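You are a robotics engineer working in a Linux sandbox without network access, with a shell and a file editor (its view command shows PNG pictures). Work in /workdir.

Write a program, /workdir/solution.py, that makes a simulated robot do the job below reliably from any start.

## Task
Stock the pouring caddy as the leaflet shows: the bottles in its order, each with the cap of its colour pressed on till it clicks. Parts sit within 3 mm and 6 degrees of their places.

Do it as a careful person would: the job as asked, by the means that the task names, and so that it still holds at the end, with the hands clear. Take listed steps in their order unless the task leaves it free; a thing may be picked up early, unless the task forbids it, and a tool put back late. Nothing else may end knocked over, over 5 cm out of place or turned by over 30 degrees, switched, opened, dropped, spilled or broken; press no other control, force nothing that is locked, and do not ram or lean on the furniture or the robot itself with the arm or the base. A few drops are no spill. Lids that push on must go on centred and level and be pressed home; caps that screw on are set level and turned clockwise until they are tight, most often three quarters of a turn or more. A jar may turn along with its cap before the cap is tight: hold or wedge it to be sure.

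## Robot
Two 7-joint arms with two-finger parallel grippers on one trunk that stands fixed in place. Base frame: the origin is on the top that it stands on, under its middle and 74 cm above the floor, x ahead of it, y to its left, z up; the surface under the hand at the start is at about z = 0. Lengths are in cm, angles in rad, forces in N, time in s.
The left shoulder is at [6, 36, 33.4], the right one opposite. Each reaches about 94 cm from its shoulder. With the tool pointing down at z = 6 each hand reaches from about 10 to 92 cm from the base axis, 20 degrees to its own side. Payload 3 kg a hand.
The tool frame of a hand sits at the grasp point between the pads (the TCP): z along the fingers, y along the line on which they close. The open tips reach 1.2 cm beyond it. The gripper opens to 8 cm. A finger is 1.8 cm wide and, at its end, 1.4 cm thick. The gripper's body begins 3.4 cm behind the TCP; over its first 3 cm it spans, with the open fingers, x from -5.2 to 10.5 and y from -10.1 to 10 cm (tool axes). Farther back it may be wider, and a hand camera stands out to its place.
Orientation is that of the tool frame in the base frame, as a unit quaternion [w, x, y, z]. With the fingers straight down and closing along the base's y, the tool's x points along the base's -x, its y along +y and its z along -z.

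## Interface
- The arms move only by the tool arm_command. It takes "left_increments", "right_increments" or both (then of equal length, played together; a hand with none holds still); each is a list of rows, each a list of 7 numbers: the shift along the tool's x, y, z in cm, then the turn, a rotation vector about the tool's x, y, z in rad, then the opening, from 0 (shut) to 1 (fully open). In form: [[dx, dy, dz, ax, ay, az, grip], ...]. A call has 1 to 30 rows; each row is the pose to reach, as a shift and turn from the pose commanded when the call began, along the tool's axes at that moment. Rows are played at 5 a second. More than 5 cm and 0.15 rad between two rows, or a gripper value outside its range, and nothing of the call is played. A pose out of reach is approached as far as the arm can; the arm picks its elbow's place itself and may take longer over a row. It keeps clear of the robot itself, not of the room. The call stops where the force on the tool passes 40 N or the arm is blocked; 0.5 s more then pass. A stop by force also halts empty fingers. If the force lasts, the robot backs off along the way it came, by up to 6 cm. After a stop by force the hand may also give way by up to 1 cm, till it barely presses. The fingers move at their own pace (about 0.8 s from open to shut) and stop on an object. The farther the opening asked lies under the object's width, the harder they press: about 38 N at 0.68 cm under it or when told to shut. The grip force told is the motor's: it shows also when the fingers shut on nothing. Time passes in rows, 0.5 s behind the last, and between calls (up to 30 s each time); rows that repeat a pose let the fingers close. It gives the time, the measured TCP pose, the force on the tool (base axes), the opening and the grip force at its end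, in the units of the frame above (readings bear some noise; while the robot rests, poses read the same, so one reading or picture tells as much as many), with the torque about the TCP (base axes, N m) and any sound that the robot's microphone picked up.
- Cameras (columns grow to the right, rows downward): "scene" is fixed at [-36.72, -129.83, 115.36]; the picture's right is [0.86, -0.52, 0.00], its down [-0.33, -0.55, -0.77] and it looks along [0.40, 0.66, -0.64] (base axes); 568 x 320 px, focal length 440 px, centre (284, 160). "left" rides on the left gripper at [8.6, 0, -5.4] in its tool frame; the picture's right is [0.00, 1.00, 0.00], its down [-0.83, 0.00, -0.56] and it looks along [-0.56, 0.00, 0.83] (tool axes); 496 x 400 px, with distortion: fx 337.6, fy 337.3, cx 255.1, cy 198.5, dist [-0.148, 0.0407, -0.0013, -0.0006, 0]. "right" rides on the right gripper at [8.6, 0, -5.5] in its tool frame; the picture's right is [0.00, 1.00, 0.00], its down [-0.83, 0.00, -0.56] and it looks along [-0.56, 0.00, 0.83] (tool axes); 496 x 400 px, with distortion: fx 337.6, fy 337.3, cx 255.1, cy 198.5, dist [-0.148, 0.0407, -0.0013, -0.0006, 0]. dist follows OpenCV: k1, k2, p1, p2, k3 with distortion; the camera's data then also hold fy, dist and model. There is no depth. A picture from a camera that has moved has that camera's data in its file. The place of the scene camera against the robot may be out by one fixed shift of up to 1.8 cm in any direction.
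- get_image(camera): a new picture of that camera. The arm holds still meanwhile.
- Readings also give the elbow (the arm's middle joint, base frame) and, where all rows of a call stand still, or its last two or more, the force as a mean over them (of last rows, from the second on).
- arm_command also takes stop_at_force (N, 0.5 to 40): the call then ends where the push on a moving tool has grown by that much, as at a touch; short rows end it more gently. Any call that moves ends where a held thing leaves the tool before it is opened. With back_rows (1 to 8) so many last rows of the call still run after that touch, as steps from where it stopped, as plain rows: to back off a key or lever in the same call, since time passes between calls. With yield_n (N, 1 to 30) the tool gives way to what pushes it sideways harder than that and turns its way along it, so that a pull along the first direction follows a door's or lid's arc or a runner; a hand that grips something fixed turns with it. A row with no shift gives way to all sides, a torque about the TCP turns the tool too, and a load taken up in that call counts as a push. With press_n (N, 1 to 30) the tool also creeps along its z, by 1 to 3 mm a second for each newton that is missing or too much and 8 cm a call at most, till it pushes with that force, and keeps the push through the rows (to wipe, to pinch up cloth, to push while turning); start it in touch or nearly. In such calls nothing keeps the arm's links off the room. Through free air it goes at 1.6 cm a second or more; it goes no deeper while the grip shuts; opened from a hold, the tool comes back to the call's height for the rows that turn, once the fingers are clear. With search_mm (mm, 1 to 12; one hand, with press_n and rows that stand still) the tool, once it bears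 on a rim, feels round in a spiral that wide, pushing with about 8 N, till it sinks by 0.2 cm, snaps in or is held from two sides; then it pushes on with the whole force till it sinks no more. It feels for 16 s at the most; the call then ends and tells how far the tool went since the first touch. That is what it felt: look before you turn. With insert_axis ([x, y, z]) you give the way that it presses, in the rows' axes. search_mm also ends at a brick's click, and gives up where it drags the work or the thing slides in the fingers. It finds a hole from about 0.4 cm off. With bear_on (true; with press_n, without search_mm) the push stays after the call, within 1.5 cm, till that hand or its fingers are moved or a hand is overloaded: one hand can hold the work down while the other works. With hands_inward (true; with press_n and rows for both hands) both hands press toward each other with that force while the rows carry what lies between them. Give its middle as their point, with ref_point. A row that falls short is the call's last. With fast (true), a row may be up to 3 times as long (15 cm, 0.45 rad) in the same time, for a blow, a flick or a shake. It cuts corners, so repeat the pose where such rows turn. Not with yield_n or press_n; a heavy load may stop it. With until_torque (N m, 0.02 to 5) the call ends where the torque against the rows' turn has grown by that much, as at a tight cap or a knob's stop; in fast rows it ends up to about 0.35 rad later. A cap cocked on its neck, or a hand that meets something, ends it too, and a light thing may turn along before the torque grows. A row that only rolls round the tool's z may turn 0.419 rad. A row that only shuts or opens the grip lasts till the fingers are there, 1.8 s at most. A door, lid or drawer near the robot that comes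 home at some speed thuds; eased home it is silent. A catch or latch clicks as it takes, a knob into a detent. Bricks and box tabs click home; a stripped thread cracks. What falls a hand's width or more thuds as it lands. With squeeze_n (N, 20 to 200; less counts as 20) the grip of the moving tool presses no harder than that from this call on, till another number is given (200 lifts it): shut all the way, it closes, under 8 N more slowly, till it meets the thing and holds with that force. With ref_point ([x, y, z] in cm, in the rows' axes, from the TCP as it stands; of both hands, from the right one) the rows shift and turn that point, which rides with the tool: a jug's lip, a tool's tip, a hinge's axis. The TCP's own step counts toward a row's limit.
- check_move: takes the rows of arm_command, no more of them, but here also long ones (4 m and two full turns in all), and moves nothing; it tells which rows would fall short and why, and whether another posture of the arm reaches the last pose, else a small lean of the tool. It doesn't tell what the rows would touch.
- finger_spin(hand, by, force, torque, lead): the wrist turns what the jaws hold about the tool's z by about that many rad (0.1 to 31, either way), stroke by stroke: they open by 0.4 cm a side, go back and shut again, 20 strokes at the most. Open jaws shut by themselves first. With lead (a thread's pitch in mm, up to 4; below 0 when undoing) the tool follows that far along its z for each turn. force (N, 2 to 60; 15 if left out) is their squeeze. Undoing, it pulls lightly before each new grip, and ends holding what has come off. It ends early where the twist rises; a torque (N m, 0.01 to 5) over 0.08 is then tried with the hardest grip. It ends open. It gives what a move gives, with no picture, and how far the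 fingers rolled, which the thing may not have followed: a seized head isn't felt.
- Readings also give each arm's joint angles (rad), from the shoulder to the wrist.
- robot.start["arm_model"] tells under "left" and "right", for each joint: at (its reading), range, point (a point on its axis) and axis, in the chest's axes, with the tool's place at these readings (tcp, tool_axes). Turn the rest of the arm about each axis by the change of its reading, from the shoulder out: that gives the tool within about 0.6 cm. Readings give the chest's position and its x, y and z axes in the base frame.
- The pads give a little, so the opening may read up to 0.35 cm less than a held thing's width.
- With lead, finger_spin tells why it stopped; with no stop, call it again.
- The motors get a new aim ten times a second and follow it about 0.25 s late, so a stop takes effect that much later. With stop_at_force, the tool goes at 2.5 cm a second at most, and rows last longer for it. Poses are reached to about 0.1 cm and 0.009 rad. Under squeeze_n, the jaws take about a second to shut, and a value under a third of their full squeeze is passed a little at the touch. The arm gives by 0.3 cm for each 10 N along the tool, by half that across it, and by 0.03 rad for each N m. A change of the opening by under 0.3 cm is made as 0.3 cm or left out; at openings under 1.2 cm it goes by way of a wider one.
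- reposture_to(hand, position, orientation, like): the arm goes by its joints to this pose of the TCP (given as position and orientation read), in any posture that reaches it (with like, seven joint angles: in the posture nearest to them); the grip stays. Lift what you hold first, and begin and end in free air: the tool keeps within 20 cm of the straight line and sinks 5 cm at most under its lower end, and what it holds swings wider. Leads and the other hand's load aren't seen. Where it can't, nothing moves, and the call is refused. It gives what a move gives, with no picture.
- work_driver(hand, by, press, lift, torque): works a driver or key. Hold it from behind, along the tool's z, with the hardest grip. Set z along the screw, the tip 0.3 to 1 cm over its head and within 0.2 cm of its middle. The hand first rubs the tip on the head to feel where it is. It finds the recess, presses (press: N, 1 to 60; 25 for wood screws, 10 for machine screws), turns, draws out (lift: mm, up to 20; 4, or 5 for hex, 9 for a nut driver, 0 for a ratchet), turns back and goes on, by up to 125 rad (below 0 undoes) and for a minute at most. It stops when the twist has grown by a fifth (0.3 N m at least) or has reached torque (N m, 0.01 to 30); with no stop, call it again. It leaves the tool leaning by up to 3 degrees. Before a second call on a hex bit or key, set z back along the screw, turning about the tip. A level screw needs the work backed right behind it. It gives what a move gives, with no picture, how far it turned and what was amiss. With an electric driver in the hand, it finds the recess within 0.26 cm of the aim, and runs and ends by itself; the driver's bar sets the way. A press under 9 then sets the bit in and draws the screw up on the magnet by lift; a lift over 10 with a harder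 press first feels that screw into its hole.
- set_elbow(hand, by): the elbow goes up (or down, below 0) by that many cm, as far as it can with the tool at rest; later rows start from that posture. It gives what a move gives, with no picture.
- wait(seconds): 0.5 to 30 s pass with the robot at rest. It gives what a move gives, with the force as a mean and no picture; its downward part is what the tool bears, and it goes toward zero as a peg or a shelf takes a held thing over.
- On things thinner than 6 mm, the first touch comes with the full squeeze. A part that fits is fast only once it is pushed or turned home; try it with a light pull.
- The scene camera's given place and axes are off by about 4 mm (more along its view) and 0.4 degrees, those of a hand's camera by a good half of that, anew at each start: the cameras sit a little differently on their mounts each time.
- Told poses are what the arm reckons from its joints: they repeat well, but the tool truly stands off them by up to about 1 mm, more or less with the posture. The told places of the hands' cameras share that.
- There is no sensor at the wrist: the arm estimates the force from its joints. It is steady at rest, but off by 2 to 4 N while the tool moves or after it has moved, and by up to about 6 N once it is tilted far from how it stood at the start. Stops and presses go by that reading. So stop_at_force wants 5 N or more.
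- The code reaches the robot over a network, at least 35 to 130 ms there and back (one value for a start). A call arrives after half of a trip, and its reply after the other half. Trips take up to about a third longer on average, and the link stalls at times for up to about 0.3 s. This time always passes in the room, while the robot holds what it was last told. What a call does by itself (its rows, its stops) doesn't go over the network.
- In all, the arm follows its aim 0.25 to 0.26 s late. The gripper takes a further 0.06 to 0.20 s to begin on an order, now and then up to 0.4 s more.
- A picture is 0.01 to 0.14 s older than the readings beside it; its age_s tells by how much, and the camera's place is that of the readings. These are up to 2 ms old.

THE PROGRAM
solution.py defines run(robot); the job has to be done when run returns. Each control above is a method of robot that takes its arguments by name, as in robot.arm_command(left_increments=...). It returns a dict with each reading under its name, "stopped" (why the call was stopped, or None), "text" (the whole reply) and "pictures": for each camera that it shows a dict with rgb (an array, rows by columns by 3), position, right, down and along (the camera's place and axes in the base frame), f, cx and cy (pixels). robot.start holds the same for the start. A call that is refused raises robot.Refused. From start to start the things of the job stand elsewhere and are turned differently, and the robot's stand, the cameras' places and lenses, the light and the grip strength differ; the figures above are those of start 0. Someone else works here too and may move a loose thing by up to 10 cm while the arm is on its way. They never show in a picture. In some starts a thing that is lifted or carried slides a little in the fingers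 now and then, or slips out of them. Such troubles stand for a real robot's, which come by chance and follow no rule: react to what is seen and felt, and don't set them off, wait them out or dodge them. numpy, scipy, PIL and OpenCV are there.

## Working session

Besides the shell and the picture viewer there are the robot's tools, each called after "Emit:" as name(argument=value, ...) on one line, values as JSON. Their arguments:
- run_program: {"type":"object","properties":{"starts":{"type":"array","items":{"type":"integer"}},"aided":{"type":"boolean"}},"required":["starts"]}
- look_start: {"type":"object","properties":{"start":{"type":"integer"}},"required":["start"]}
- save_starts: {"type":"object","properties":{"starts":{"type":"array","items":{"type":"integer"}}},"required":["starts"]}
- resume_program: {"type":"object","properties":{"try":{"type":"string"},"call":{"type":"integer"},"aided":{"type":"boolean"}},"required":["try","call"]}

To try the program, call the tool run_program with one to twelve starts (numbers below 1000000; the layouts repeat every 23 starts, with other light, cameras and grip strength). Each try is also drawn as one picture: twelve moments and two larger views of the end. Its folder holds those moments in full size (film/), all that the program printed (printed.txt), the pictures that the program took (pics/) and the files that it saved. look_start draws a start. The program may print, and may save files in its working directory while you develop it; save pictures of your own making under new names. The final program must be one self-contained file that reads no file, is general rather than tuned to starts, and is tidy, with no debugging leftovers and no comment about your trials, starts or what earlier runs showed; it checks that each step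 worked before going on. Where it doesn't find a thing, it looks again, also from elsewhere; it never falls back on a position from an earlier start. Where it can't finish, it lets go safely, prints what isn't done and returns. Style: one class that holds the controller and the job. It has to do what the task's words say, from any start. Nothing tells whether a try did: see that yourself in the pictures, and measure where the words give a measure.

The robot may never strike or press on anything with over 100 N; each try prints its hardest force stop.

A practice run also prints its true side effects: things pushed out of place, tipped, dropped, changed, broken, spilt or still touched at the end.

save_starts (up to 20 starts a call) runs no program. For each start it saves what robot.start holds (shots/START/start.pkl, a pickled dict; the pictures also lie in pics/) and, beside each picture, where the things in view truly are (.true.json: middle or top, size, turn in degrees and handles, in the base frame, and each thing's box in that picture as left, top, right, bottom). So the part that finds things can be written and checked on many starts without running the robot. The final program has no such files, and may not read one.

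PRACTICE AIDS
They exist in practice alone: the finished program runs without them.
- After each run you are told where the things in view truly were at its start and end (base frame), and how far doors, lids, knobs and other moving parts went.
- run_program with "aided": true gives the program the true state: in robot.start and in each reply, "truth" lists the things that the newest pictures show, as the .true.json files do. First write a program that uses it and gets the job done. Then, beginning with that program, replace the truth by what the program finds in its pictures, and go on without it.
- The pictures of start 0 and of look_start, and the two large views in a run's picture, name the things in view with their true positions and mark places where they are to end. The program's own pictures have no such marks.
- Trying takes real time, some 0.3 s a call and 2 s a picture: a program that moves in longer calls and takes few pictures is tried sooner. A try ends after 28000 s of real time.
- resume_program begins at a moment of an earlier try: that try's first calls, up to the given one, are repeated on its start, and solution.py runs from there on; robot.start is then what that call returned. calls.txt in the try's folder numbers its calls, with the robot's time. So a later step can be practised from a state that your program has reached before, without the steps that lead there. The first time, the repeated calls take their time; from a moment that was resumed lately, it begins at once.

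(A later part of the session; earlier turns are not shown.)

View /workdir/pics/m.png

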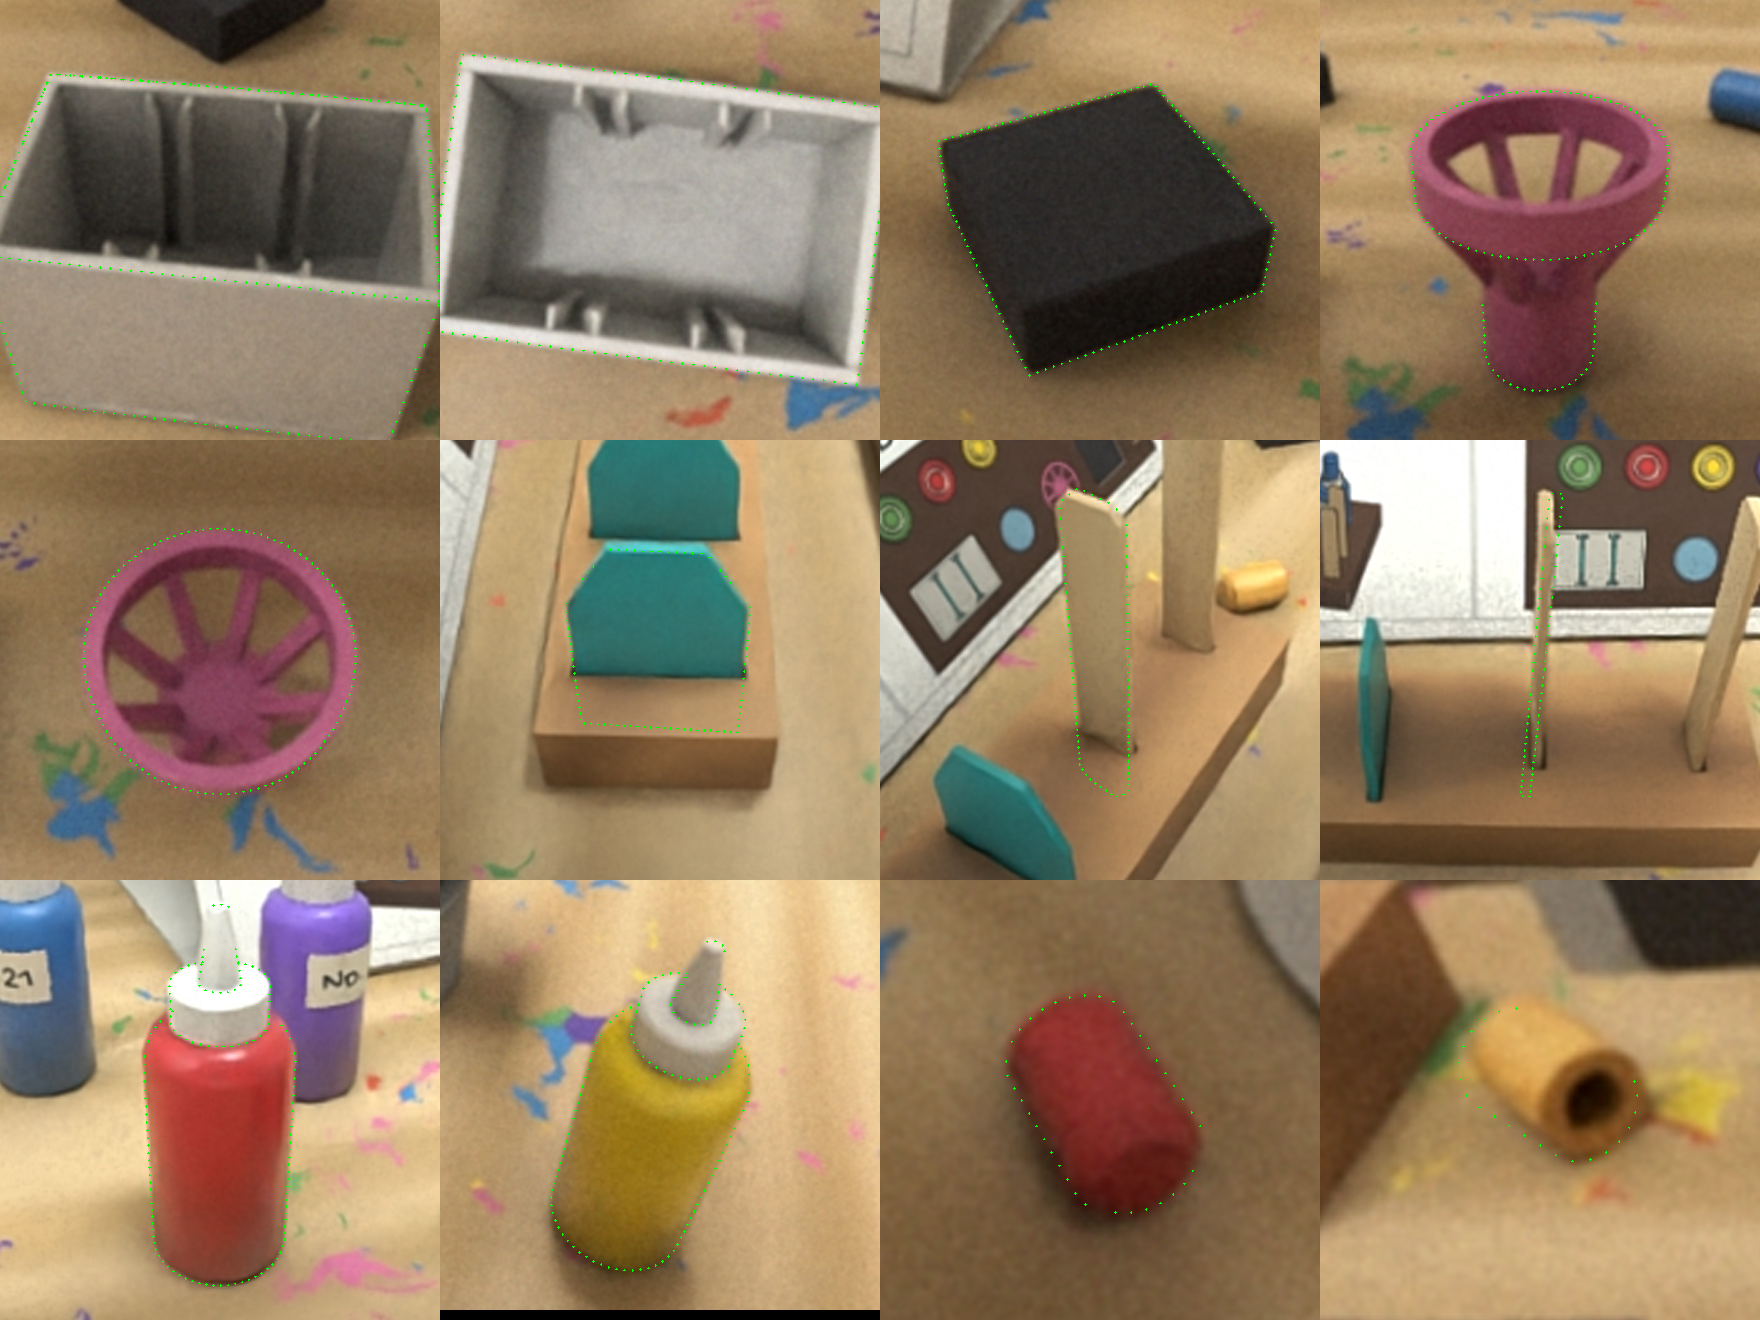

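```bash
cd /workdir && wc -l src/*.py dev/*.py && cat src/10_geometry.py src/20_arms.py
```

```text
  139 src/10_geometry.py
  144 src/20_arms.py
  134 src/30_kit.py
  211 src/40_vision.py
  109 src/50_motion.py
   43 dev/base.py
   10 dev/data.py
   28 dev/hook.py
   18 dev/kin.py
   31 dev/lib.py
   21 dev/meas.py
   12 dev/mont.py
   23 dev/rec.py
   31 dev/t1.py
   44 dev/t10.py
   10 dev/t11.py
   25 dev/t2.py
    8 dev/t3.py
   19 dev/t4.py
    7 dev/t5.py
   17 dev/t6.py
    7 dev/t7.py
    9 dev/t8.py
    7 dev/t9.py
   38 dev/x_side.py
   31 dev/x_survey.py
 1176 total
"""Stocks the pouring caddy as its leaflet shows.

Lengths are in cm, angles in rad, forces in N. A pose is a 4 x 4 matrix. The file has four
layers: rigid motions and solids, the arms' geometry, the kit's shapes with the vision that
fits them to pictures, and the class that drives the robot through the job.
"""
import heapq
import itertools
from collections import namedtuple
from dataclasses import dataclass, field, replace
from functools import cached_property

import cv2
import numpy as np
from scipy import ndimage
from scipy.spatial.transform import Rotation

# ------------------------------------------------------------------ rigid motions and solids

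UP = np.array([0.0, 0.0, 1.0])


def shift(x=0.0, y=0.0, z=0.0):
    pose = np.eye(4)
    pose[:3, 3] = x, y, z
    return pose


def turn(axis, angle):
    """A turn about "x", "y" or "z"; an array of angles gives an array of poses."""
    i, j = {"x": (1, 2), "y": (2, 0), "z": (0, 1)}[axis]
    pose = np.tile(np.eye(4), np.shape(angle) + (1, 1))
    pose[..., i, i] = pose[..., j, j] = np.cos(angle)
    pose[..., j, i] = np.sin(angle)
    pose[..., i, j] = -np.sin(angle)
    return pose


def motion(six):
    """The pose of a shift and a rotation vector."""
    pose = shift(*six[:3])
    pose[:3, :3] = cv2.Rodrigues(np.array(six[3:], float))[0]
    return pose


def six_of(pose):
    return np.r_[pose[:3, 3], Rotation.from_matrix(pose[:3, :3]).as_rotvec()]


def inverse(pose):
    return np.linalg.inv(pose)


def carry(pose, points):
    """Points moved by a pose, or by each of an array of poses."""
    return np.asarray(points, float) @ np.swapaxes(pose[..., :3, :3], -1, -2) + pose[..., None, :3, 3]


def norm(vectors):
    return np.linalg.norm(vectors, axis=-1)


def unit(vectors):
    return vectors / np.maximum(norm(vectors), 1e-9)[..., None]


def around(count):
    return np.arange(count) * 2 * np.pi / count


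def heading(vector):
    return np.arctan2(vector[1], vector[0])


def lean(pose):
    """The angle between a pose's z and the vertical."""
    return np.arccos(np.clip(pose[..., 2, 2], -1, 1))


# A box, or a cylinder about its z, grown all round by pad.
Solid = namedtuple("Solid", "pose half round pad", defaults=(False, 0.0))


def box(low, high, pose=np.eye(4)):
    low, high = np.array(low, float), np.array(high, float)
    return Solid(pose @ shift(*(low + high) / 2), (high - low) / 2)


def drum(radius, low, high, pose=np.eye(4)):
    return box((-radius, -radius, low), (radius, radius, high), pose)._replace(round=True)


def balls(spheres):
    return [Solid(shift(*sphere[:3]), np.zeros(3), False, sphere[3]) for sphere in spheres]


class Solids:
    """A set of solids that answers distance and line-of-sight questions."""
    FAR = 5.0

    def __init__(self, solids):
        poses, self.half, self.round, self.pad = (np.array(column) for column in zip(*solids))
        self.axes, self.middle = poses[:, :3, :3], poses[:, :3, 3]
        self.bound = norm(self.half) + self.pad

    def room(self, centres, radii):
        """The least gap to the solids, up to FAR, for each row of spheres."""
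        points = centres.reshape(-1, 3)
        radii = np.broadcast_to(radii, centres.shape[:-1]).ravel()
        apart = (points ** 2).sum(1)[:, None] + (self.middle ** 2).sum(1) - 2 * points @ self.middle.T
        i, j = np.nonzero(apart < (radii[:, None] + self.bound + self.FAR) ** 2)
        local = np.abs(np.einsum("nab,na->nb", self.axes[j], points[i] - self.middle[j]))
        out = local - self.half[j]
        is_round = self.round[j]
        out[is_round, 0] = norm(local[is_round, :2]) - self.half[j[is_round], 0]
        out[is_round, 1] = -99.0
        gaps = norm(np.maximum(out, 0)) + np.minimum(out.max(1), 0) - self.pad[j] - radii[i]
        least = np.full(len(centres), self.FAR)
        np.minimum.at(least, i // centres.shape[1], gaps)
        return least

    def hide(self, eye, points, grow=0.0):
        """Which points the solids hide from the eye."""
        rays = points - eye
        to_middle = self.middle - eye
        along = np.clip(rays @ to_middle.T / (rays ** 2).sum(1)[:, None], 0, 1)
        miss = (to_middle ** 2).sum(1) - 2 * along * (rays @ to_middle.T) + along ** 2 * (rays ** 2).sum(1)[:, None]
        i, j = np.nonzero(miss < (self.bound + grow) ** 2)
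        start = np.einsum("nab,na->nb", self.axes[j], -to_middle[j])
        way = np.einsum("nab,na->nb", self.axes[j], rays[i]) + 1e-9
        half = self.half[j] + (self.pad[j] + grow)[:, None]
        ends = np.sort([(-half - start) / way, (half - start) / way], axis=0)
        enter, leave = np.maximum(ends[0].max(1), 0), np.minimum(ends[1].min(1), 1)
        nearest = np.clip(-(start * way)[:, :2].sum(1) / (way[:, :2] ** 2).sum(1), enter, leave)
        off_axis = norm(start[:, :2] + nearest[:, None] * way[:, :2])
        hit = (enter < leave) & (~self.round[j] | (off_axis < half[:, 0]))
        return np.bincount(i[hit], minlength=len(points)) > 0


# ---------------------------------------------------------------------------------- the arms

HANDS = ("left", "right")
OTHER = {"left": "right", "right": "left"}
ARM_FOOT = {"left": shift(6, 36, 0.1), "right": shift(6, -36, 0.1)}
# Each link's frame in that of the link before, and how joint readings map to their turns.
LINK_STEPS = [shift(*offset) @ turn("x", twist * np.pi / 2) for offset, twist in (
    ((0, 0, 33.3), 0), ((0, 0, 0), -1), ((0, -31.6, 0), 1), ((8.25, 0, 0), 1),
    ((-8.25, 38.4, 0), -1), ((0, 0, 0), 1), ((8.8, 0, 0), 1))]
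JOINT_SIGN = {"left": np.array([-1, 1, -1, -1, -1, -1, -1]), "right": np.array([1, 1, 1, -1, 1, -1, 1])}
JOINT_ZERO = {"left": np.pi * np.array([0, 0, 0, 0, 0, 1, -0.25]), "right": np.pi * np.array([0, 0, 0, 0, 0, 1, 0.25])}
TOOL_STEP = {"left": shift(z=20.72) @ turn("z", 1.25 * np.pi), "right": shift(z=20.72) @ turn("z", 0.75 * np.pi)}
JOINT_LOW = np.array([-2.86, -1.72, -2.86, 0.45, -2.86, -0.57, -3.64])
JOINT_HIGH = np.array([2.86, 1.72, 2.86, 3.03, 2.86, 2.45, 2.07])
PARKS = [np.array([swing, -0.1, 0, 1.9, 0, 1.3, -0.8]) for swing in (-1.3, -0.7, -2.0, -2.7)]
DOWN = turn("y", np.pi)
CAMERA = shift(8.57, 0, -5.54) @ turn("y", -0.5974) @ turn("z", np.pi / 2)
FULL_GAP = 8.0


def beads(start, end, radius, count):
    return [(*point, radius) for point in np.linspace(start, end, count)]


LINK_SPHERES = {
    1: beads((0, 0, -18), (0, 0, -11), 5.8, 3) + beads((0, -2, -7), (0, -7, 0), 6.0, 3),
    2: beads((0, 0, 7), (0, -7, 2), 6.0, 3) + beads((0, -11, 0), (0, -19, 0), 5.8, 3),
    3: beads((0, 0, -12), (0, 0, -8), 5.8, 2) + beads((3, 2, -4), (8.25, 6, 0), 5.8, 3),
    4: beads((0, 0, 6), (-5, 4, 2), 5.8, 3) + beads((-8.25, 8, 0), (-8.25, 12, 0), 5.8, 2),
    5: (beads((0, 0, -26), (0, 2, -20), 5.8, 3) + beads((0, 6, -16), (0, 8, -5), 4.2, 4)
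        + beads((0, 4, 0), (0, 7.5, 0), 5.2, 2)),
    6: beads((0, 0, -1), (5, 0, 0), 5.3, 2) + beads((8.8, -2, 0), (8.8, 4, 0), 4.9, 3)}
HAND_SPHERES = np.array(
    beads((0, 0, -13.3), (0, 0, -16), 4.6, 2) + beads((0, -7, -13.3), (0, 7, -13.3), 2.7, 5)
    + [bead for z in (-5.8, -8.0, -10.0) for bead in beads((0, -8, z), (0, 8, z), 2.4, 9)]
    + [bead for x in (-1.1, 1.1) for bead in beads((x, -9.2, -4.45), (x, 9.2, -4.45), 1.05, 13)]
    + [bead for y in (-0.9, 0.9) for bead in beads((-4.3, y, -5.2), (-4.3, y, -7.4), 1.15, 3)]
    + beads((3.5, 0, -9.1), (7.2, 0, -7.6), 0.9, 3) + [(9.2, 0, -6.6, 2.2)])
FINGER_SPHERES = np.array(
    [(x, y, z, 0.48) for x in (-0.45, 0.45) for y in (0.48, 0.95) for z in (0.72, -0.05)]
    + [(x, y, z, r) for x in (-0.4, 0.4) for y, z, r in ((1.4, -1.0, 0.6), (1.9, -1.9, 0.7))] + [(0, 1.8, -2.8, 1.0)])
# The arms' feet and columns, and the camera mast between them.
TRUNK = [solid for foot in ARM_FOOT.values() for solid in (
    drum(7.3, 0, 4, foot), drum(6.1, 0, 20, foot),
    box((-15.5, -9.5, 0), (1, 9.5, 1.5), foot), box((-14, -7.5, 0), (0, 7.5, 11), foot))] + [
    drum(4.9, 0, 8), box((-11, -2.8, 8), (7.5, 2.8, 11.2)), box((-45, -2.5, 11), (2.5, 2.5, 110))]


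def link_frames(hand, postures):
    """For each posture the frames of the seven links (1 to 7) and of the tool (8)."""
    angles = np.atleast_2d(postures) * JOINT_SIGN[hand] + JOINT_ZERO[hand]
    turns = turn("z", angles)
    frames = [np.broadcast_to(ARM_FOOT[hand], (len(angles), 4, 4))]
    for joint, step in enumerate(LINK_STEPS):
        frames.append(frames[-1] @ step @ turns[:, joint])
    return np.stack(frames + [frames[-1] @ TOOL_STEP[hand]], axis=1)


def tool_at(hand, posture):
    return link_frames(hand, posture)[0, 8]


def link_spheres(frames, links):
    spheres = [np.array(LINK_SPHERES[link]) for link in links]
    centres = [carry(frames[:, link], own[:, :3]) for link, own in zip(links, spheres)]
    return np.concatenate(centres, axis=1), np.concatenate(spheres)[:, 3]


def hand_spheres(gap):
    finger = FINGER_SPHERES + (0, gap / 2, 0, 0)
    return np.vstack([HAND_SPHERES, finger, finger * (1, -1, 1, 1)])


def arm_solids(hand, posture, with_hand=True):
    frames = link_frames(hand, posture)
    centres, radii = link_spheres(frames, LINK_SPHERES)
    gripper = [box((-5.3, -10.3, -18), (11, 10.3, 1.2), frames[0, 8])] if with_hand else []
    return balls(np.c_[centres[0], radii]) + gripper


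def finger_solids(tool, gap):
    return [box(low, high, tool @ turn("z", side) @ shift(y=gap / 2)) for side in (0, np.pi) for low, high in (
        ((-0.9, 0, -0.55), (0.9, 1.4, 1.2)), ((-1, 0.7, -1.6), (1, 2.3, -0.55)), ((-1.05, 0, -3.4), (1.05, 2.7, -1.6)))]


def limit_room(postures):
    return np.minimum(postures - JOINT_LOW, JOINT_HIGH - postures)


def solve_postures(hand, tools, steps=65):
    """The postures that reach each tool pose, sampled over the last joint: (postures, pose index)."""
    last = np.linspace(-2.8, 2.8, steps)
    wrist = (tools @ inverse(TOOL_STEP[hand]))[:, None] @ inverse(LINK_STEPS[6] @ turn("z", last))
    index, last = np.repeat(np.arange(len(tools)), steps), np.tile(last, len(tools))
    wrist = wrist.reshape(-1, 4, 4)
    shoulder = np.einsum("nab,na->nb", wrist[:, :3, :3], (ARM_FOOT[hand] @ LINK_STEPS[0])[:3, 3] - wrist[:, :3, 3])
    upper, fore = np.hypot(31.6, 8.25), np.hypot(38.4, 8.25)
    with np.errstate(invalid="ignore"):
        elbow = (np.arccos((upper ** 2 + fore ** 2 - norm(shoulder) ** 2) / (2 * upper * fore))
                 - np.pi - np.arctan(8.25 / 31.6) - np.arctan(8.25 / 38.4))
        across = 8.25 - 8.25 * np.cos(elbow) - 31.6 * np.sin(elbow)
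        along = 8.25 * np.sin(elbow) - 31.6 * np.cos(elbow) - 38.4
        roll = np.arcsin(shoulder[:, 2] / across)
    real = np.isfinite(roll)
    index, last, wrist, shoulder, elbow, across, along, roll = (
        values[real] for values in (index, last, wrist, shoulder, elbow, across, along, roll))
    found = []
    for fifth in (roll, np.pi - roll):
        sixth = np.arctan2(along, across * np.cos(fifth)) - np.arctan2(shoulder[:, 1], shoulder[:, 0])
        chain = LINK_STEPS[3] @ turn("z", elbow) @ LINK_STEPS[4] @ turn("z", fifth) @ LINK_STEPS[5] @ turn("z", sixth)
        axes = wrist[:, :3, :3] @ np.swapaxes(chain[:, :3, :3], 1, 2)
        for side in (1, -1):
            found.append(np.c_[np.arctan2(side * axes[:, 1, 2], side * axes[:, 0, 2]), side * lean(axes),
                               np.arctan2(side * axes[:, 2, 1], -side * axes[:, 2, 0]), elbow, fifth, sixth, last])
    middle = (JOINT_LOW + JOINT_HIGH) / 2
    postures = ((np.vstack(found) - JOINT_ZERO[hand]) * JOINT_SIGN[hand] - middle + np.pi) % (2 * np.pi) - np.pi + middle
    allowed = limit_room(postures).min(1) > 0.04
    return postures[allowed], np.tile(index, 4)[allowed]


def posture_cost(postures, start):
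    """Low for postures that are near the start, far from the limits and not contorted."""
    return (0.5 * np.abs(postures - start).max(-1) + 1.5 * np.exp(-limit_room(postures) / 0.12).sum(-1)
            + np.abs(postures) @ (0.05, 0.1, 0.25, 0, 0.15, 0, 0))


def track(hand, posture, goal):
    """The postures through which a straight move of the tool to the goal leads; None if it falls short."""
    start = tool_at(hand, posture)
    way = six_of(inverse(start) @ goal)
    steps = int(max(norm(way[:3]) / 1.5, norm(way[3:]) / 0.08)) + 1
    path = [posture]
    for share in np.r_[np.arange(1, steps + 1) / steps, 1.0]:
        frames = link_frames(hand, path[-1])[0]
        tool, aim = frames[8], start @ motion(way * share)
        error = np.r_[(aim - tool)[:3, 3] / 100, tool[:3, :3] @ six_of(inverse(tool) @ aim)[3:]]
        axes = frames[1:8, :3, 2] * JOINT_SIGN[hand][:, None]
        jacobian = np.c_[np.cross(axes, tool[:3, 3] - frames[1:8, :3, 3]) / 100, axes].T
        path.append(path[-1] + jacobian.T @ np.linalg.solve(jacobian @ jacobian.T + 1e-4 * np.eye(6), error))
    path = np.array(path)
    smooth = np.abs(np.diff(path, axis=0)).max() < 0.2 and norm((tool_at(hand, path[-1]) - goal)[:3, 3]) < 0.2
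    return path if smooth and limit_room(path[1:]).min() > 0.02 else None
```

```bash
cd /workdir && cat src/30_kit.py src/40_vision.py
```

```text
# ----------------------------------------------------------------------------------- the kit

# A convex piece of a thing's outline. Its colour gates the search for its edges ("own" is the
# thing's colour); light is +1 or -1 if it is known to be lighter or darker than what is around it.
Part = namedtuple("Part", "points colour light", defaults=("own", 0))
# A way to hold a thing: the tool's pose in the thing's frame and the width between the pads.
Grip = namedtuple("Grip", "pose width cost")


def lathe(*profile, at=(0, 0)):
    return np.array([(at[0] + r * np.cos(a), at[1] + r * np.sin(a), z) for r, z in profile for a in around(32)])


def block(width, depth, *heights, at=(0, 0)):
    return np.array([(at[0] + i * width / 2, at[1] + j * depth / 2, z) for i in (-1, 1) for j in (-1, 1) for z in heights])


def blade(*profile):
    """A 3 mm plate in the xz plane, from half widths and heights."""
    return np.array([(i * half, j * 0.15, z) for half, z in profile for i in (-1, 1) for j in (-1, 1)])


def grips(width, *ways, cost=0.0, y=0.0):
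    """Grips from (tilt in degrees toward x, TCP x, TCP z), each with the camera on either side."""
    return [Grip(shift(x, y, z) @ turn("y", np.radians(tilt)) @ DOWN @ turn("z", side), width, cost + abs(tilt) / 40)
            for tilt, x, z in ways for side in (0, np.pi)]


@dataclass(frozen=True, eq=False)
class Shape:
    """A kind of thing, in a frame that stands on the middle of its foot as it does in the caddy."""
    name: str
    parts: list
    solids: list
    spins: int = 2       # Turns about z under which it looks the same.
    grips: list = ()
    fallen: list = ()    # Other poses in which it can rest on a table.
    entry: float = 2.1   # Height over its seat at which it starts to slide in.

    @cached_property
    def points(self):
        return np.vstack([part.points for part in self.parts])

    @cached_property
    def middle(self):
        return (self.points.min(0) + self.points.max(0)) / 2

    @cached_property
    def probes(self):
        """Points spread through it."""
        rng = np.random.default_rng(0)
        return self.points[rng.integers(len(self.points), size=(60, 3))].mean(1)

    @cached_property
    def turns(self):
        return turn("z", around(self.spins))

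    @cached_property
    def rests(self):
        """Its poses on a table, with its middle over the origin; the first is upright."""
        centred = [pose @ shift(*-self.middle) for pose in (np.eye(4), *self.fallen)]
        return [shift(z=-carry(pose, self.points)[:, 2].min()) @ pose for pose in centred]

    @cached_property
    def spheres(self):
        half = self.points.max(0) - self.middle
        radius = np.hypot(*half[:2]) if self.spins < ROUND else half[0]
        return np.array(beads((0, 0, min(radius, half[2])), (0, 0, max(2 * half[2] - radius, half[2])), radius + 0.2, 4))


ROUND = 24
ON_SIDE, ON_FACE, ON_HEAD = turn("y", -np.pi / 2), turn("x", np.pi / 2), turn("y", np.pi)
ORDER = ("green", "red", "yellow", "purple", "orange", "blue")
DECK, FLOOR = 3.2, 1.1
WELLS = [(u, 4.2) for u in (-13.5, -8.1, -2.7, 2.7, 8.1, 13.5)]
POCKET, CUP_HOLE, STRAINER_HOLE, POST = (-11.8, -3.4), (-3.6, -3.4), (3.2, -3.4), (10.0, -3.4)
SLOTS = [(15.4, -1.6), (15.4, -5.2)]
RIBS = (-1.25, 1.25)
RACK_SLOTS = (-7.5, -2.5, 2.5, 7.5)

CADDY = Shape(
    "caddy",
    [Part(block(35.6, 15, DECK), None), Part(block(35.6, 15, 0, DECK), light=-1), Part(block(3.3, 3.3, 4.2, at=POST), None, 1),
     Part(block(7.92, 5.12, DECK, at=POCKET), None), *(Part(block(1.92, 0.42, DECK, at=at), None, -1) for at in SLOTS),
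     *(Part(lathe((r, DECK), at=at), None) for at, r in [(CUP_HOLE, 1.96), (STRAINER_HOLE, 1.26)] + [(at, 1.86) for at in WELLS])],
    [box((-17.8, -7.5, 0), (17.8, 7.5, DECK)), box((-1.65, -1.65, DECK), (1.65, 1.65, 4.2), shift(*POST))], spins=1)
RACK = Shape("rack", [Part(block(20, 6, 2.3), None), Part(block(20, 6, 0, 2.3), None)], [box((-10, -3, 0), (10, 3, 2.3))], spins=1)
BOTTLE = Shape(
    "bottle",
    [Part(lathe((1.7, 0), (1.8, 0.15), (1.8, 6.0), (1.65, 6.5), (1.2, 7.0))),
     Part(lathe((1.13, 7.0), (1.13, 8.0)), "white"), Part(lathe((0.48, 8.0), (0.2, 9.8)), "white")],
    [drum(1.8, 0, 6.4), drum(1.4, 6.4, 7), drum(1.13, 7, 8), drum(0.4, 8, 9.8)], ROUND,
    grips(2.26, (0, 0, 8.25), (20, 0, 8.45), (35, 0, 8.5)) + grips(3.6, (45, 0.3, 5.5), (60, 0.3, 4.5), (90, 0, 4), cost=1),
    [ON_SIDE])
CAP = Shape(
    "cap", [Part(lathe((0.85, 0), (0.85, 2.15), (0.65, 2.4)))], [drum(0.85, 0, 2.4)], ROUND,
    grips(1.7, (0, 0, 1.9), (45, 0.75, 1.55), (90, 0.5, 1.2), (135, 0.2, 0.9), (180, 0, 0.5)), [ON_SIDE, ON_HEAD], entry=1.8)
SPLIT_CUP = Shape(
    "split cup", [Part(block(5, 7.8, 0, 5)), Part(block(5, 7.8, 5), None, 1)],
    [box((-2.5, -3.9, 0), (2.5, 3.9, 0.25))] + [box(low, high, turn("z", side)) for side in (0, np.pi) for low, high in (
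        ((2.25, -3.9, 0), (2.5, 3.9, 5)), ((-2.5, 3.65, 0), (2.5, 3.9, 5)))],
    grips=grips(0.25, (0, 0, 4.7), (20, 0, 4.9), y=3.78))
DIVIDER = Shape(
    "divider", [Part(blade((2.15, 0), (2.15, 4.9), (1.1, 6.6)))], [box((-2.15, -0.15, 0), (2.15, 0.15, 5.7)), box((-1.4, -0.15, 5.7), (1.4, 0.15, 6.6))],
    grips=grips(0.3, (0, 0, 6.3)) + grips(0.3, (12, 2.2, 5.4), (18, 2.1, 5.6), (25, 2.0, 5.8), (35, 1.7, 6.1), cost=0.5), entry=4.75)
STIRRER = Shape(
    "stirrer", [Part(blade((0.55, 0), (0.9, 0.4), (0.9, 11.1), (0.55, 11.5)), None)], [box((-0.9, -0.15, 0), (0.9, 0.15, 11.5))],
    grips=grips(0.3, (0, 0, 10.6), (20, 0, 10.6)))
CANVAS = Shape("canvas", [Part(block(5, 5, 0, 1.8), light=-1)], [box((-2.5, -2.5, 0), (2.5, 2.5, 1.8))], 4,
               grips(5, (0, 0, 1.45), (20, 0, 1.7)), entry=1.0)
STRAINER = Shape(
    "strainer", [Part(lathe((2.4, 4.4), (2.4, 5.3))), Part(lathe((1.1, 0), (1.2, 0.2), (1.2, 2.4)))],
    [drum(1.2, 0, 2.6), drum(1.8, 2.6, 4.0), drum(2.4, 4.0, 5.3)], ROUND, grips(4.8, (0, 0, 5.1), (20, 0, 5.2), (35, 0, 5.2)))
MEASURING_CUP = Shape("measuring cup", [Part(lathe((1.9, 0), (1.9, 4.8)))], [drum(1.9, 0, 4.8)], ROUND,
                      grips(3.8, (0, 0, 4.4), (20, 0, 4.4), (35, 0, 4.4)))
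PADS = Shape("pads", [Part(block(1.8, 0.9, -0.55, 1.15, at=(0, side * (FULL_GAP / 2 + 0.45))), None, -1) for side in (-1, 1)], [])


@dataclass(eq=False)
class Thing:
    shape: Shape
    colour: str
    pose: np.ndarray = None

    def __str__(self):
        return f"{self.colour} {self.shape.name}"

    @property
    def middle(self):
        return carry(self.pose, [self.shape.middle])[0]

    @property
    def solids(self):
        return [solid._replace(pose=self.pose @ solid.pose) for solid in self.shape.solids]
# ------------------------------------------------------------------------------------ vision

# A tone is (log red/green, log blue/green, log brightness), taken against the table's own tone.
WOOD = np.array([0.17, -0.29, 5.1])
# Glossy things mirror the table, so each colour lies on a ray from it: the ray's end, where on it
# the colour sets in, and its range of brightness.
COLOURS = {
    "green": ((-0.43, -0.20), 0.35, (-2, 2)), "red": ((0.78, 0.18), 0.30, (-2, 2)),
    "yellow": ((-0.03, -0.75), 0.35, (-0.9, 2)), "purple": ((0.08, 0.82), 0.45, (-2, 2)),
    "orange": ((0.12, -0.30), 0.45, (-0.9, 2)), "blue": ((-0.52, 0.58), 0.55, (-2, 2)),
    "pink": ((0.36, 0.52), 0.45, (-2, 2)), "sky": ((-0.38, 0.43), 0.68, (-2, 2)),
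    "teal": ((-0.64, 0.21), 0.40, (-2, 2)), "white": ((-0.15, 0.24), 0.55, (-0.6, 2)),
    "black": ((-0.14, 0.30), 0.55, (-3, -0.5)), "brown": ((0.02, 0.17), 0.40, (-3, -0.2))}
MUTED = ("white", "black", "brown")
CELL = 0.4  # Side of a cell in maps of the table.
Fit = namedtuple("Fit", "quality pose")


def tones_of(rgb):
    logs = np.log(rgb + 10)
    return np.stack([logs[..., 0] - logs[..., 1], logs[..., 2] - logs[..., 1], logs.mean(-1)], axis=-1)


def ramp(values, middle, width):
    return np.clip((values - middle) / width + 0.5, 0, 1)


def likeness(tones, colour):
    """How much tones are like a colour, from 0 to 1."""
    if colour == "wood":
        return ramp(-norm(tones[..., :2]), -0.1, 0.06) * ramp(tones[..., 2], -0.7, 0.3)
    end, onset, (darkest, lightest) = COLOURS[colour]
    length = np.hypot(*end)
    along = (tones[..., 0] * end[0] + tones[..., 1] * end[1]) / length
    aside = (tones[..., 0] * end[1] - tones[..., 1] * end[0]) / length
    like = ramp(along / length, onset, 0.25) * ramp(0.06 + 0.17 * along - np.abs(aside), 0, 0.08)
    if colour in MUTED:
        like *= ramp(-along, -length - 0.14, 0.08)
    return like * ramp(tones[..., 2], darkest, 0.2) * ramp(-tones[..., 2], -lightest, 0.2)


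@dataclass(eq=False)
class Picture:
    """A hand camera's picture, with the tool's pose and the parts of the robot that may hide things."""
    data: dict
    hand: str
    tool: np.ndarray
    mount: np.ndarray
    robot: list
    wood: np.ndarray = field(default_factory=WOOD.copy)

    @property
    def eye(self):
        return (self.tool @ self.mount)[:3, 3]

    @cached_property
    def rgb(self):
        return cv2.GaussianBlur(np.asarray(self.data["rgb"], np.float32), (0, 0), 0.6)

    def project(self, points):
        x, y, depth = carry(inverse(self.tool @ self.mount), points).T
        x, y = (np.clip(value / np.maximum(depth, 1e-3), -3, 3) for value in (x, y))
        k1, k2, p1, p2, k3 = self.data["dist"]
        r2 = x * x + y * y
        gain = 1 + r2 * (k1 + r2 * (k2 + r2 * k3)) + 2 * (p1 * y + p2 * x)
        return np.c_[(x * gain + p2 * r2) * self.data["f"] + self.data["cx"], (y * gain + p1 * r2) * self.data["fy"] + self.data["cy"]]

    def shows(self, points, solids=()):
        """Which points are in the frame and not hidden by the robot or by the solids."""
        pixels = self.project(points)
        shown = ((pixels > 3) & (pixels < np.array(self.rgb.shape[1::-1]) - 4)).all(1)
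        for hiders, grow in ((self.robot, 0.15), (solids, -0.07)):
            if len(hiders) and shown.any():
                shown[shown] = ~Solids(hiders).hide(self.eye, points[shown], grow)
        return shown

    def sample(self, pixels):
        flat = pixels.reshape(-1, 2).astype(np.float32)
        rows = np.resize(flat, (len(flat) // 512 + 1, 512, 2))
        values = cv2.remap(self.rgb, rows, None, cv2.INTER_LINEAR, borderMode=cv2.BORDER_REPLICATE)
        return values.reshape(-1, 3)[:len(flat)].reshape(*pixels.shape[:-1], 3)

    def tones(self, points):
        return tones_of(self.sample(self.project(points))) - self.wood

    def balance(self, solids):
        """Measures the table's tone in this picture's light."""
        points = table_grid((0, self.eye[1] - 40), (46, self.eye[1] + 40), 1.0).reshape(-1, 3)
        tones = tones_of(self.sample(self.project(points[self.shows(points, solids)])))
        for width in (0.16, 0.12, 0.08):
            near = tones[norm(tones[:, :2] - self.wood[:2]) < width]
            if len(near) > 60:
                self.wood = np.median(near[near[:, 2] > np.percentile(near[:, 2], 80) - 0.35], axis=0)


def table_grid(low, high, cell=CELL):
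    return np.stack(np.meshgrid(np.arange(low[0], high[0], cell), np.arange(low[1], high[1], cell), 0.0, indexing="ij"), -1)[:, :, 0]


def outline(picture, thing, solids):
    """Where the thing's edges should be seen: points, their outward normals in the picture, their parts."""
    eye = carry(inverse(thing.pose), [picture.eye])[0]
    pieces = []
    for index, part in enumerate(thing.shape.parts):
        ahead = unit(np.clip(eye, part.points.min(0), part.points.max(0)) - eye)
        right = unit(np.cross(ahead, (0.31, 0.53, 0.79)))
        rays = (part.points - eye) @ np.c_[right, np.cross(ahead, right), ahead]
        hull = cv2.convexHull(np.float32(1000 * rays[:, :2] / rays[:, 2:]), returnPoints=False).ravel()
        corners = part.points[np.r_[hull, hull[0]]]
        sides = np.diff(corners, axis=0)
        run = np.r_[0, np.cumsum(norm(np.cross(sides, unit(corners[:-1] + sides / 2 - eye))))]
        step = max(3 * norm(part.points.mean(0) - eye) / picture.data["f"], run[-1] / 130)
        places = np.interp(np.arange(step / 2, run[-1], step), run, np.arange(len(run)))
        side = places.astype(int)
        pieces.append((corners[side] + sides[side] * (places - side)[:, None], unit(sides[side]), np.full(len(side), index)))
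    points, tangents, parts = (np.concatenate(column) for column in zip(*pieces))
    points, tangents = carry(thing.pose, points), tangents @ thing.pose[:3, :3].T
    shown = picture.shows(points, list(solids) + thing.solids)
    points, tangents = points[shown], tangents[shown]
    along = unit(picture.project(points + 0.01 * tangents) - picture.project(points))
    return points, np.c_[along[:, 1], -along[:, 0]], parts[shown]


def edge_profiles(picture, thing, points, normals, parts, span):
    """Along each normal, pixel by pixel: how much the picture has the wanted edge, and its exact offset."""
    offsets = np.arange(-span - 5, span + 6)
    pixels = picture.project(points)[:, None] + offsets[:, None] * normals[:, None]
    sideways = np.c_[-normals[:, 1], normals[:, 0]][:, None]
    rgb = sum(picture.sample(pixels + step * sideways) for step in (-1.3, 0, 1.3)) / 3
    change = np.gradient(rgb, axis=1)
    slope = norm(change)
    before, here, after = slope[:, 4:-6], slope[:, 5:-5], slope[:, 6:-4]
    strength = here / (rgb[:, 5:-5].mean(-1) + 40)
    scores = strength ** 2 / (strength ** 2 + 0.04 ** 2) * (0.8 + 0.2 * np.tanh(strength / 0.2)) * (here >= before) * (here > after)
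    for index, part in enumerate(thing.shape.parts):
        own = parts == index
        if part.light:
            scores[own] *= np.where(change[own, 5:-5].sum(-1) * part.light < 0, 1, 0.2)
        if part.colour:
            like = likeness(tones_of(rgb[own]) - picture.wood, thing.colour if part.colour == "own" else part.colour)
            inside, outside = np.maximum(like[:, 1:-9], like[:, 3:-7]), like[:, 8:-2]
            scores[own] *= (0.3 + 0.7 * inside) * (1 - 0.7 * outside)
    return scores, offsets[5:-5] + 0.5 * (before - after) / np.minimum(before - 2 * here + after, -1e-6)


def fit(thing, pictures, solids, spread, axes=np.eye(4)):
    """The pose in which the thing's edges match the pictures best, and how well, from 0 to 1.

    spread tells how far the present pose may be off: shifts along and turns about the axes,
    which pass through the thing's middle unless they are given with an origin of their own.
    """
    pivot = axes if axes[:3, 3].any() else shift(*thing.middle) @ axes
    spread, start, moved = np.array(spread, float), thing.pose, np.zeros(6)
    for first in (True, False, False):
        thing = replace(thing, pose=pivot @ motion(moved * spread) @ inverse(pivot) @ start)
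        nudges = [pivot @ motion(step) @ inverse(pivot) for step in 1e-3 * np.diag(spread)]
        seen = [(picture, *outline(picture, thing, solids)) for picture in pictures if picture.shows(carry(thing.pose, thing.shape.probes)).any()]
        seen = [view for view in seen if len(view[1]) > 10]
        if not seen:
            return Fit(0.0, start)
        jacobian = np.vstack([np.transpose([((picture.project(carry(nudge, points)) - picture.project(points)) * normals).sum(1) * 1e3
                                            for nudge in nudges]) for picture, points, normals, _ in seen])
        span = int(np.clip(2.5 * norm(jacobian).max(), 5, 40)) if first else 5
        scores, offsets = (np.vstack(column) for column in zip(*(edge_profiles(view[0], thing, *view[1:], span) for view in seen)))
        rows, step = np.arange(len(scores)), np.zeros(6)
        if first:
            guesses = np.random.default_rng(0).normal(size=(1200, 6)) * np.linspace(0, 1.5, 1200)[:, None] * (spread > 0)
            blurred = ndimage.grey_dilation(scores, structure=-0.9 / (1 + span / 4) * np.abs(np.arange(-span // 3, span // 3 + 1))[None])
            columns = np.clip(np.rint(guesses @ jacobian.T).astype(int) + span, 0, 2 * span)
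            step = guesses[np.argmax(blurred[rows, columns].mean(1) - 0.004 * norm(guesses) ** 2)]
        for width in (2.5, 2.0, 1.5, 1.2, 1.0):
            pull = scores * np.exp(-0.5 * ((offsets - (jacobian @ step)[:, None]) / width) ** 2)
            weights, targets = pull.max(1), offsets[rows, pull.argmax(1)]
            weighted = jacobian.T * weights / 1.5 ** 2
            step = np.linalg.solve(weighted @ jacobian + np.eye(6), weighted @ targets - moved)
        moved = moved + step
    return Fit(weights.sum() / (len(weights) + 5), pivot @ motion(moved * spread) @ inverse(pivot) @ start)


def table_views(pictures, grid, height, solids):
    """For each picture the tones at the grid's points, raised to a height, and where it shows them."""
    points = grid.reshape(-1, 3) + height * UP
    coarse = grid[::2, ::2] + height * UP
    for picture in pictures:
        shown = picture.shows(coarse.reshape(-1, 3), solids).reshape(coarse.shape[:2]).repeat(2, 0).repeat(2, 1)
        shown = shown[:grid.shape[0], :grid.shape[1]]
        if shown.any():
            yield picture.tones(points[shown.ravel()]), shown


def likely_poses(thing, rest, views, grid, count):
    """The poses of that rest in which the thing's footprint covers most of its colour in the views."""
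    total, seen = np.zeros((2, *grid.shape[:2]), np.float32)
    for tones, shown in views:
        total[shown] += likeness(tones, thing.colour)
        seen += shown
    votes = total / np.maximum(seen, 1)
    corners = carry(rest, thing.shape.points)
    radius = norm(corners[:, :2]).max()
    is_round = thing.shape.spins == ROUND and abs(rest[2, 2]) > 0.9
    angles = [0.0] if is_round else around(2 * int(6 + radius))[:int(6 + radius)]
    size = int(radius / CELL) + 4
    scores = []
    for angle in angles:
        cells = carry(turn("z", angle), corners)[:, 1::-1] / CELL + size
        inside = cv2.fillConvexPoly(np.zeros((2 * size + 1,) * 2, np.float32), cv2.convexHull(np.int32(cells * 16)), 1, shift=4)
        ring = cv2.dilate(inside, np.ones((7, 7))) - cv2.dilate(inside, np.ones((3, 3)))
        scores.append(cv2.filter2D(votes, -1, inside / inside.sum() - ring / ring.sum(), borderType=cv2.BORDER_CONSTANT))
    best, angle = np.max(scores, axis=0), np.take(angles, np.argmax(scores, axis=0))
    peaks = np.argwhere((best == ndimage.maximum_filter(best, 9)) & (best > max(0.08, 0.4 * best.max())))
    return [shift(*grid[i, j]) @ turn("z", angle[i, j]) @ rest for i, j in sorted(peaks.tolist(), key=lambda peak: -best[tuple(peak)])[:count]]
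```

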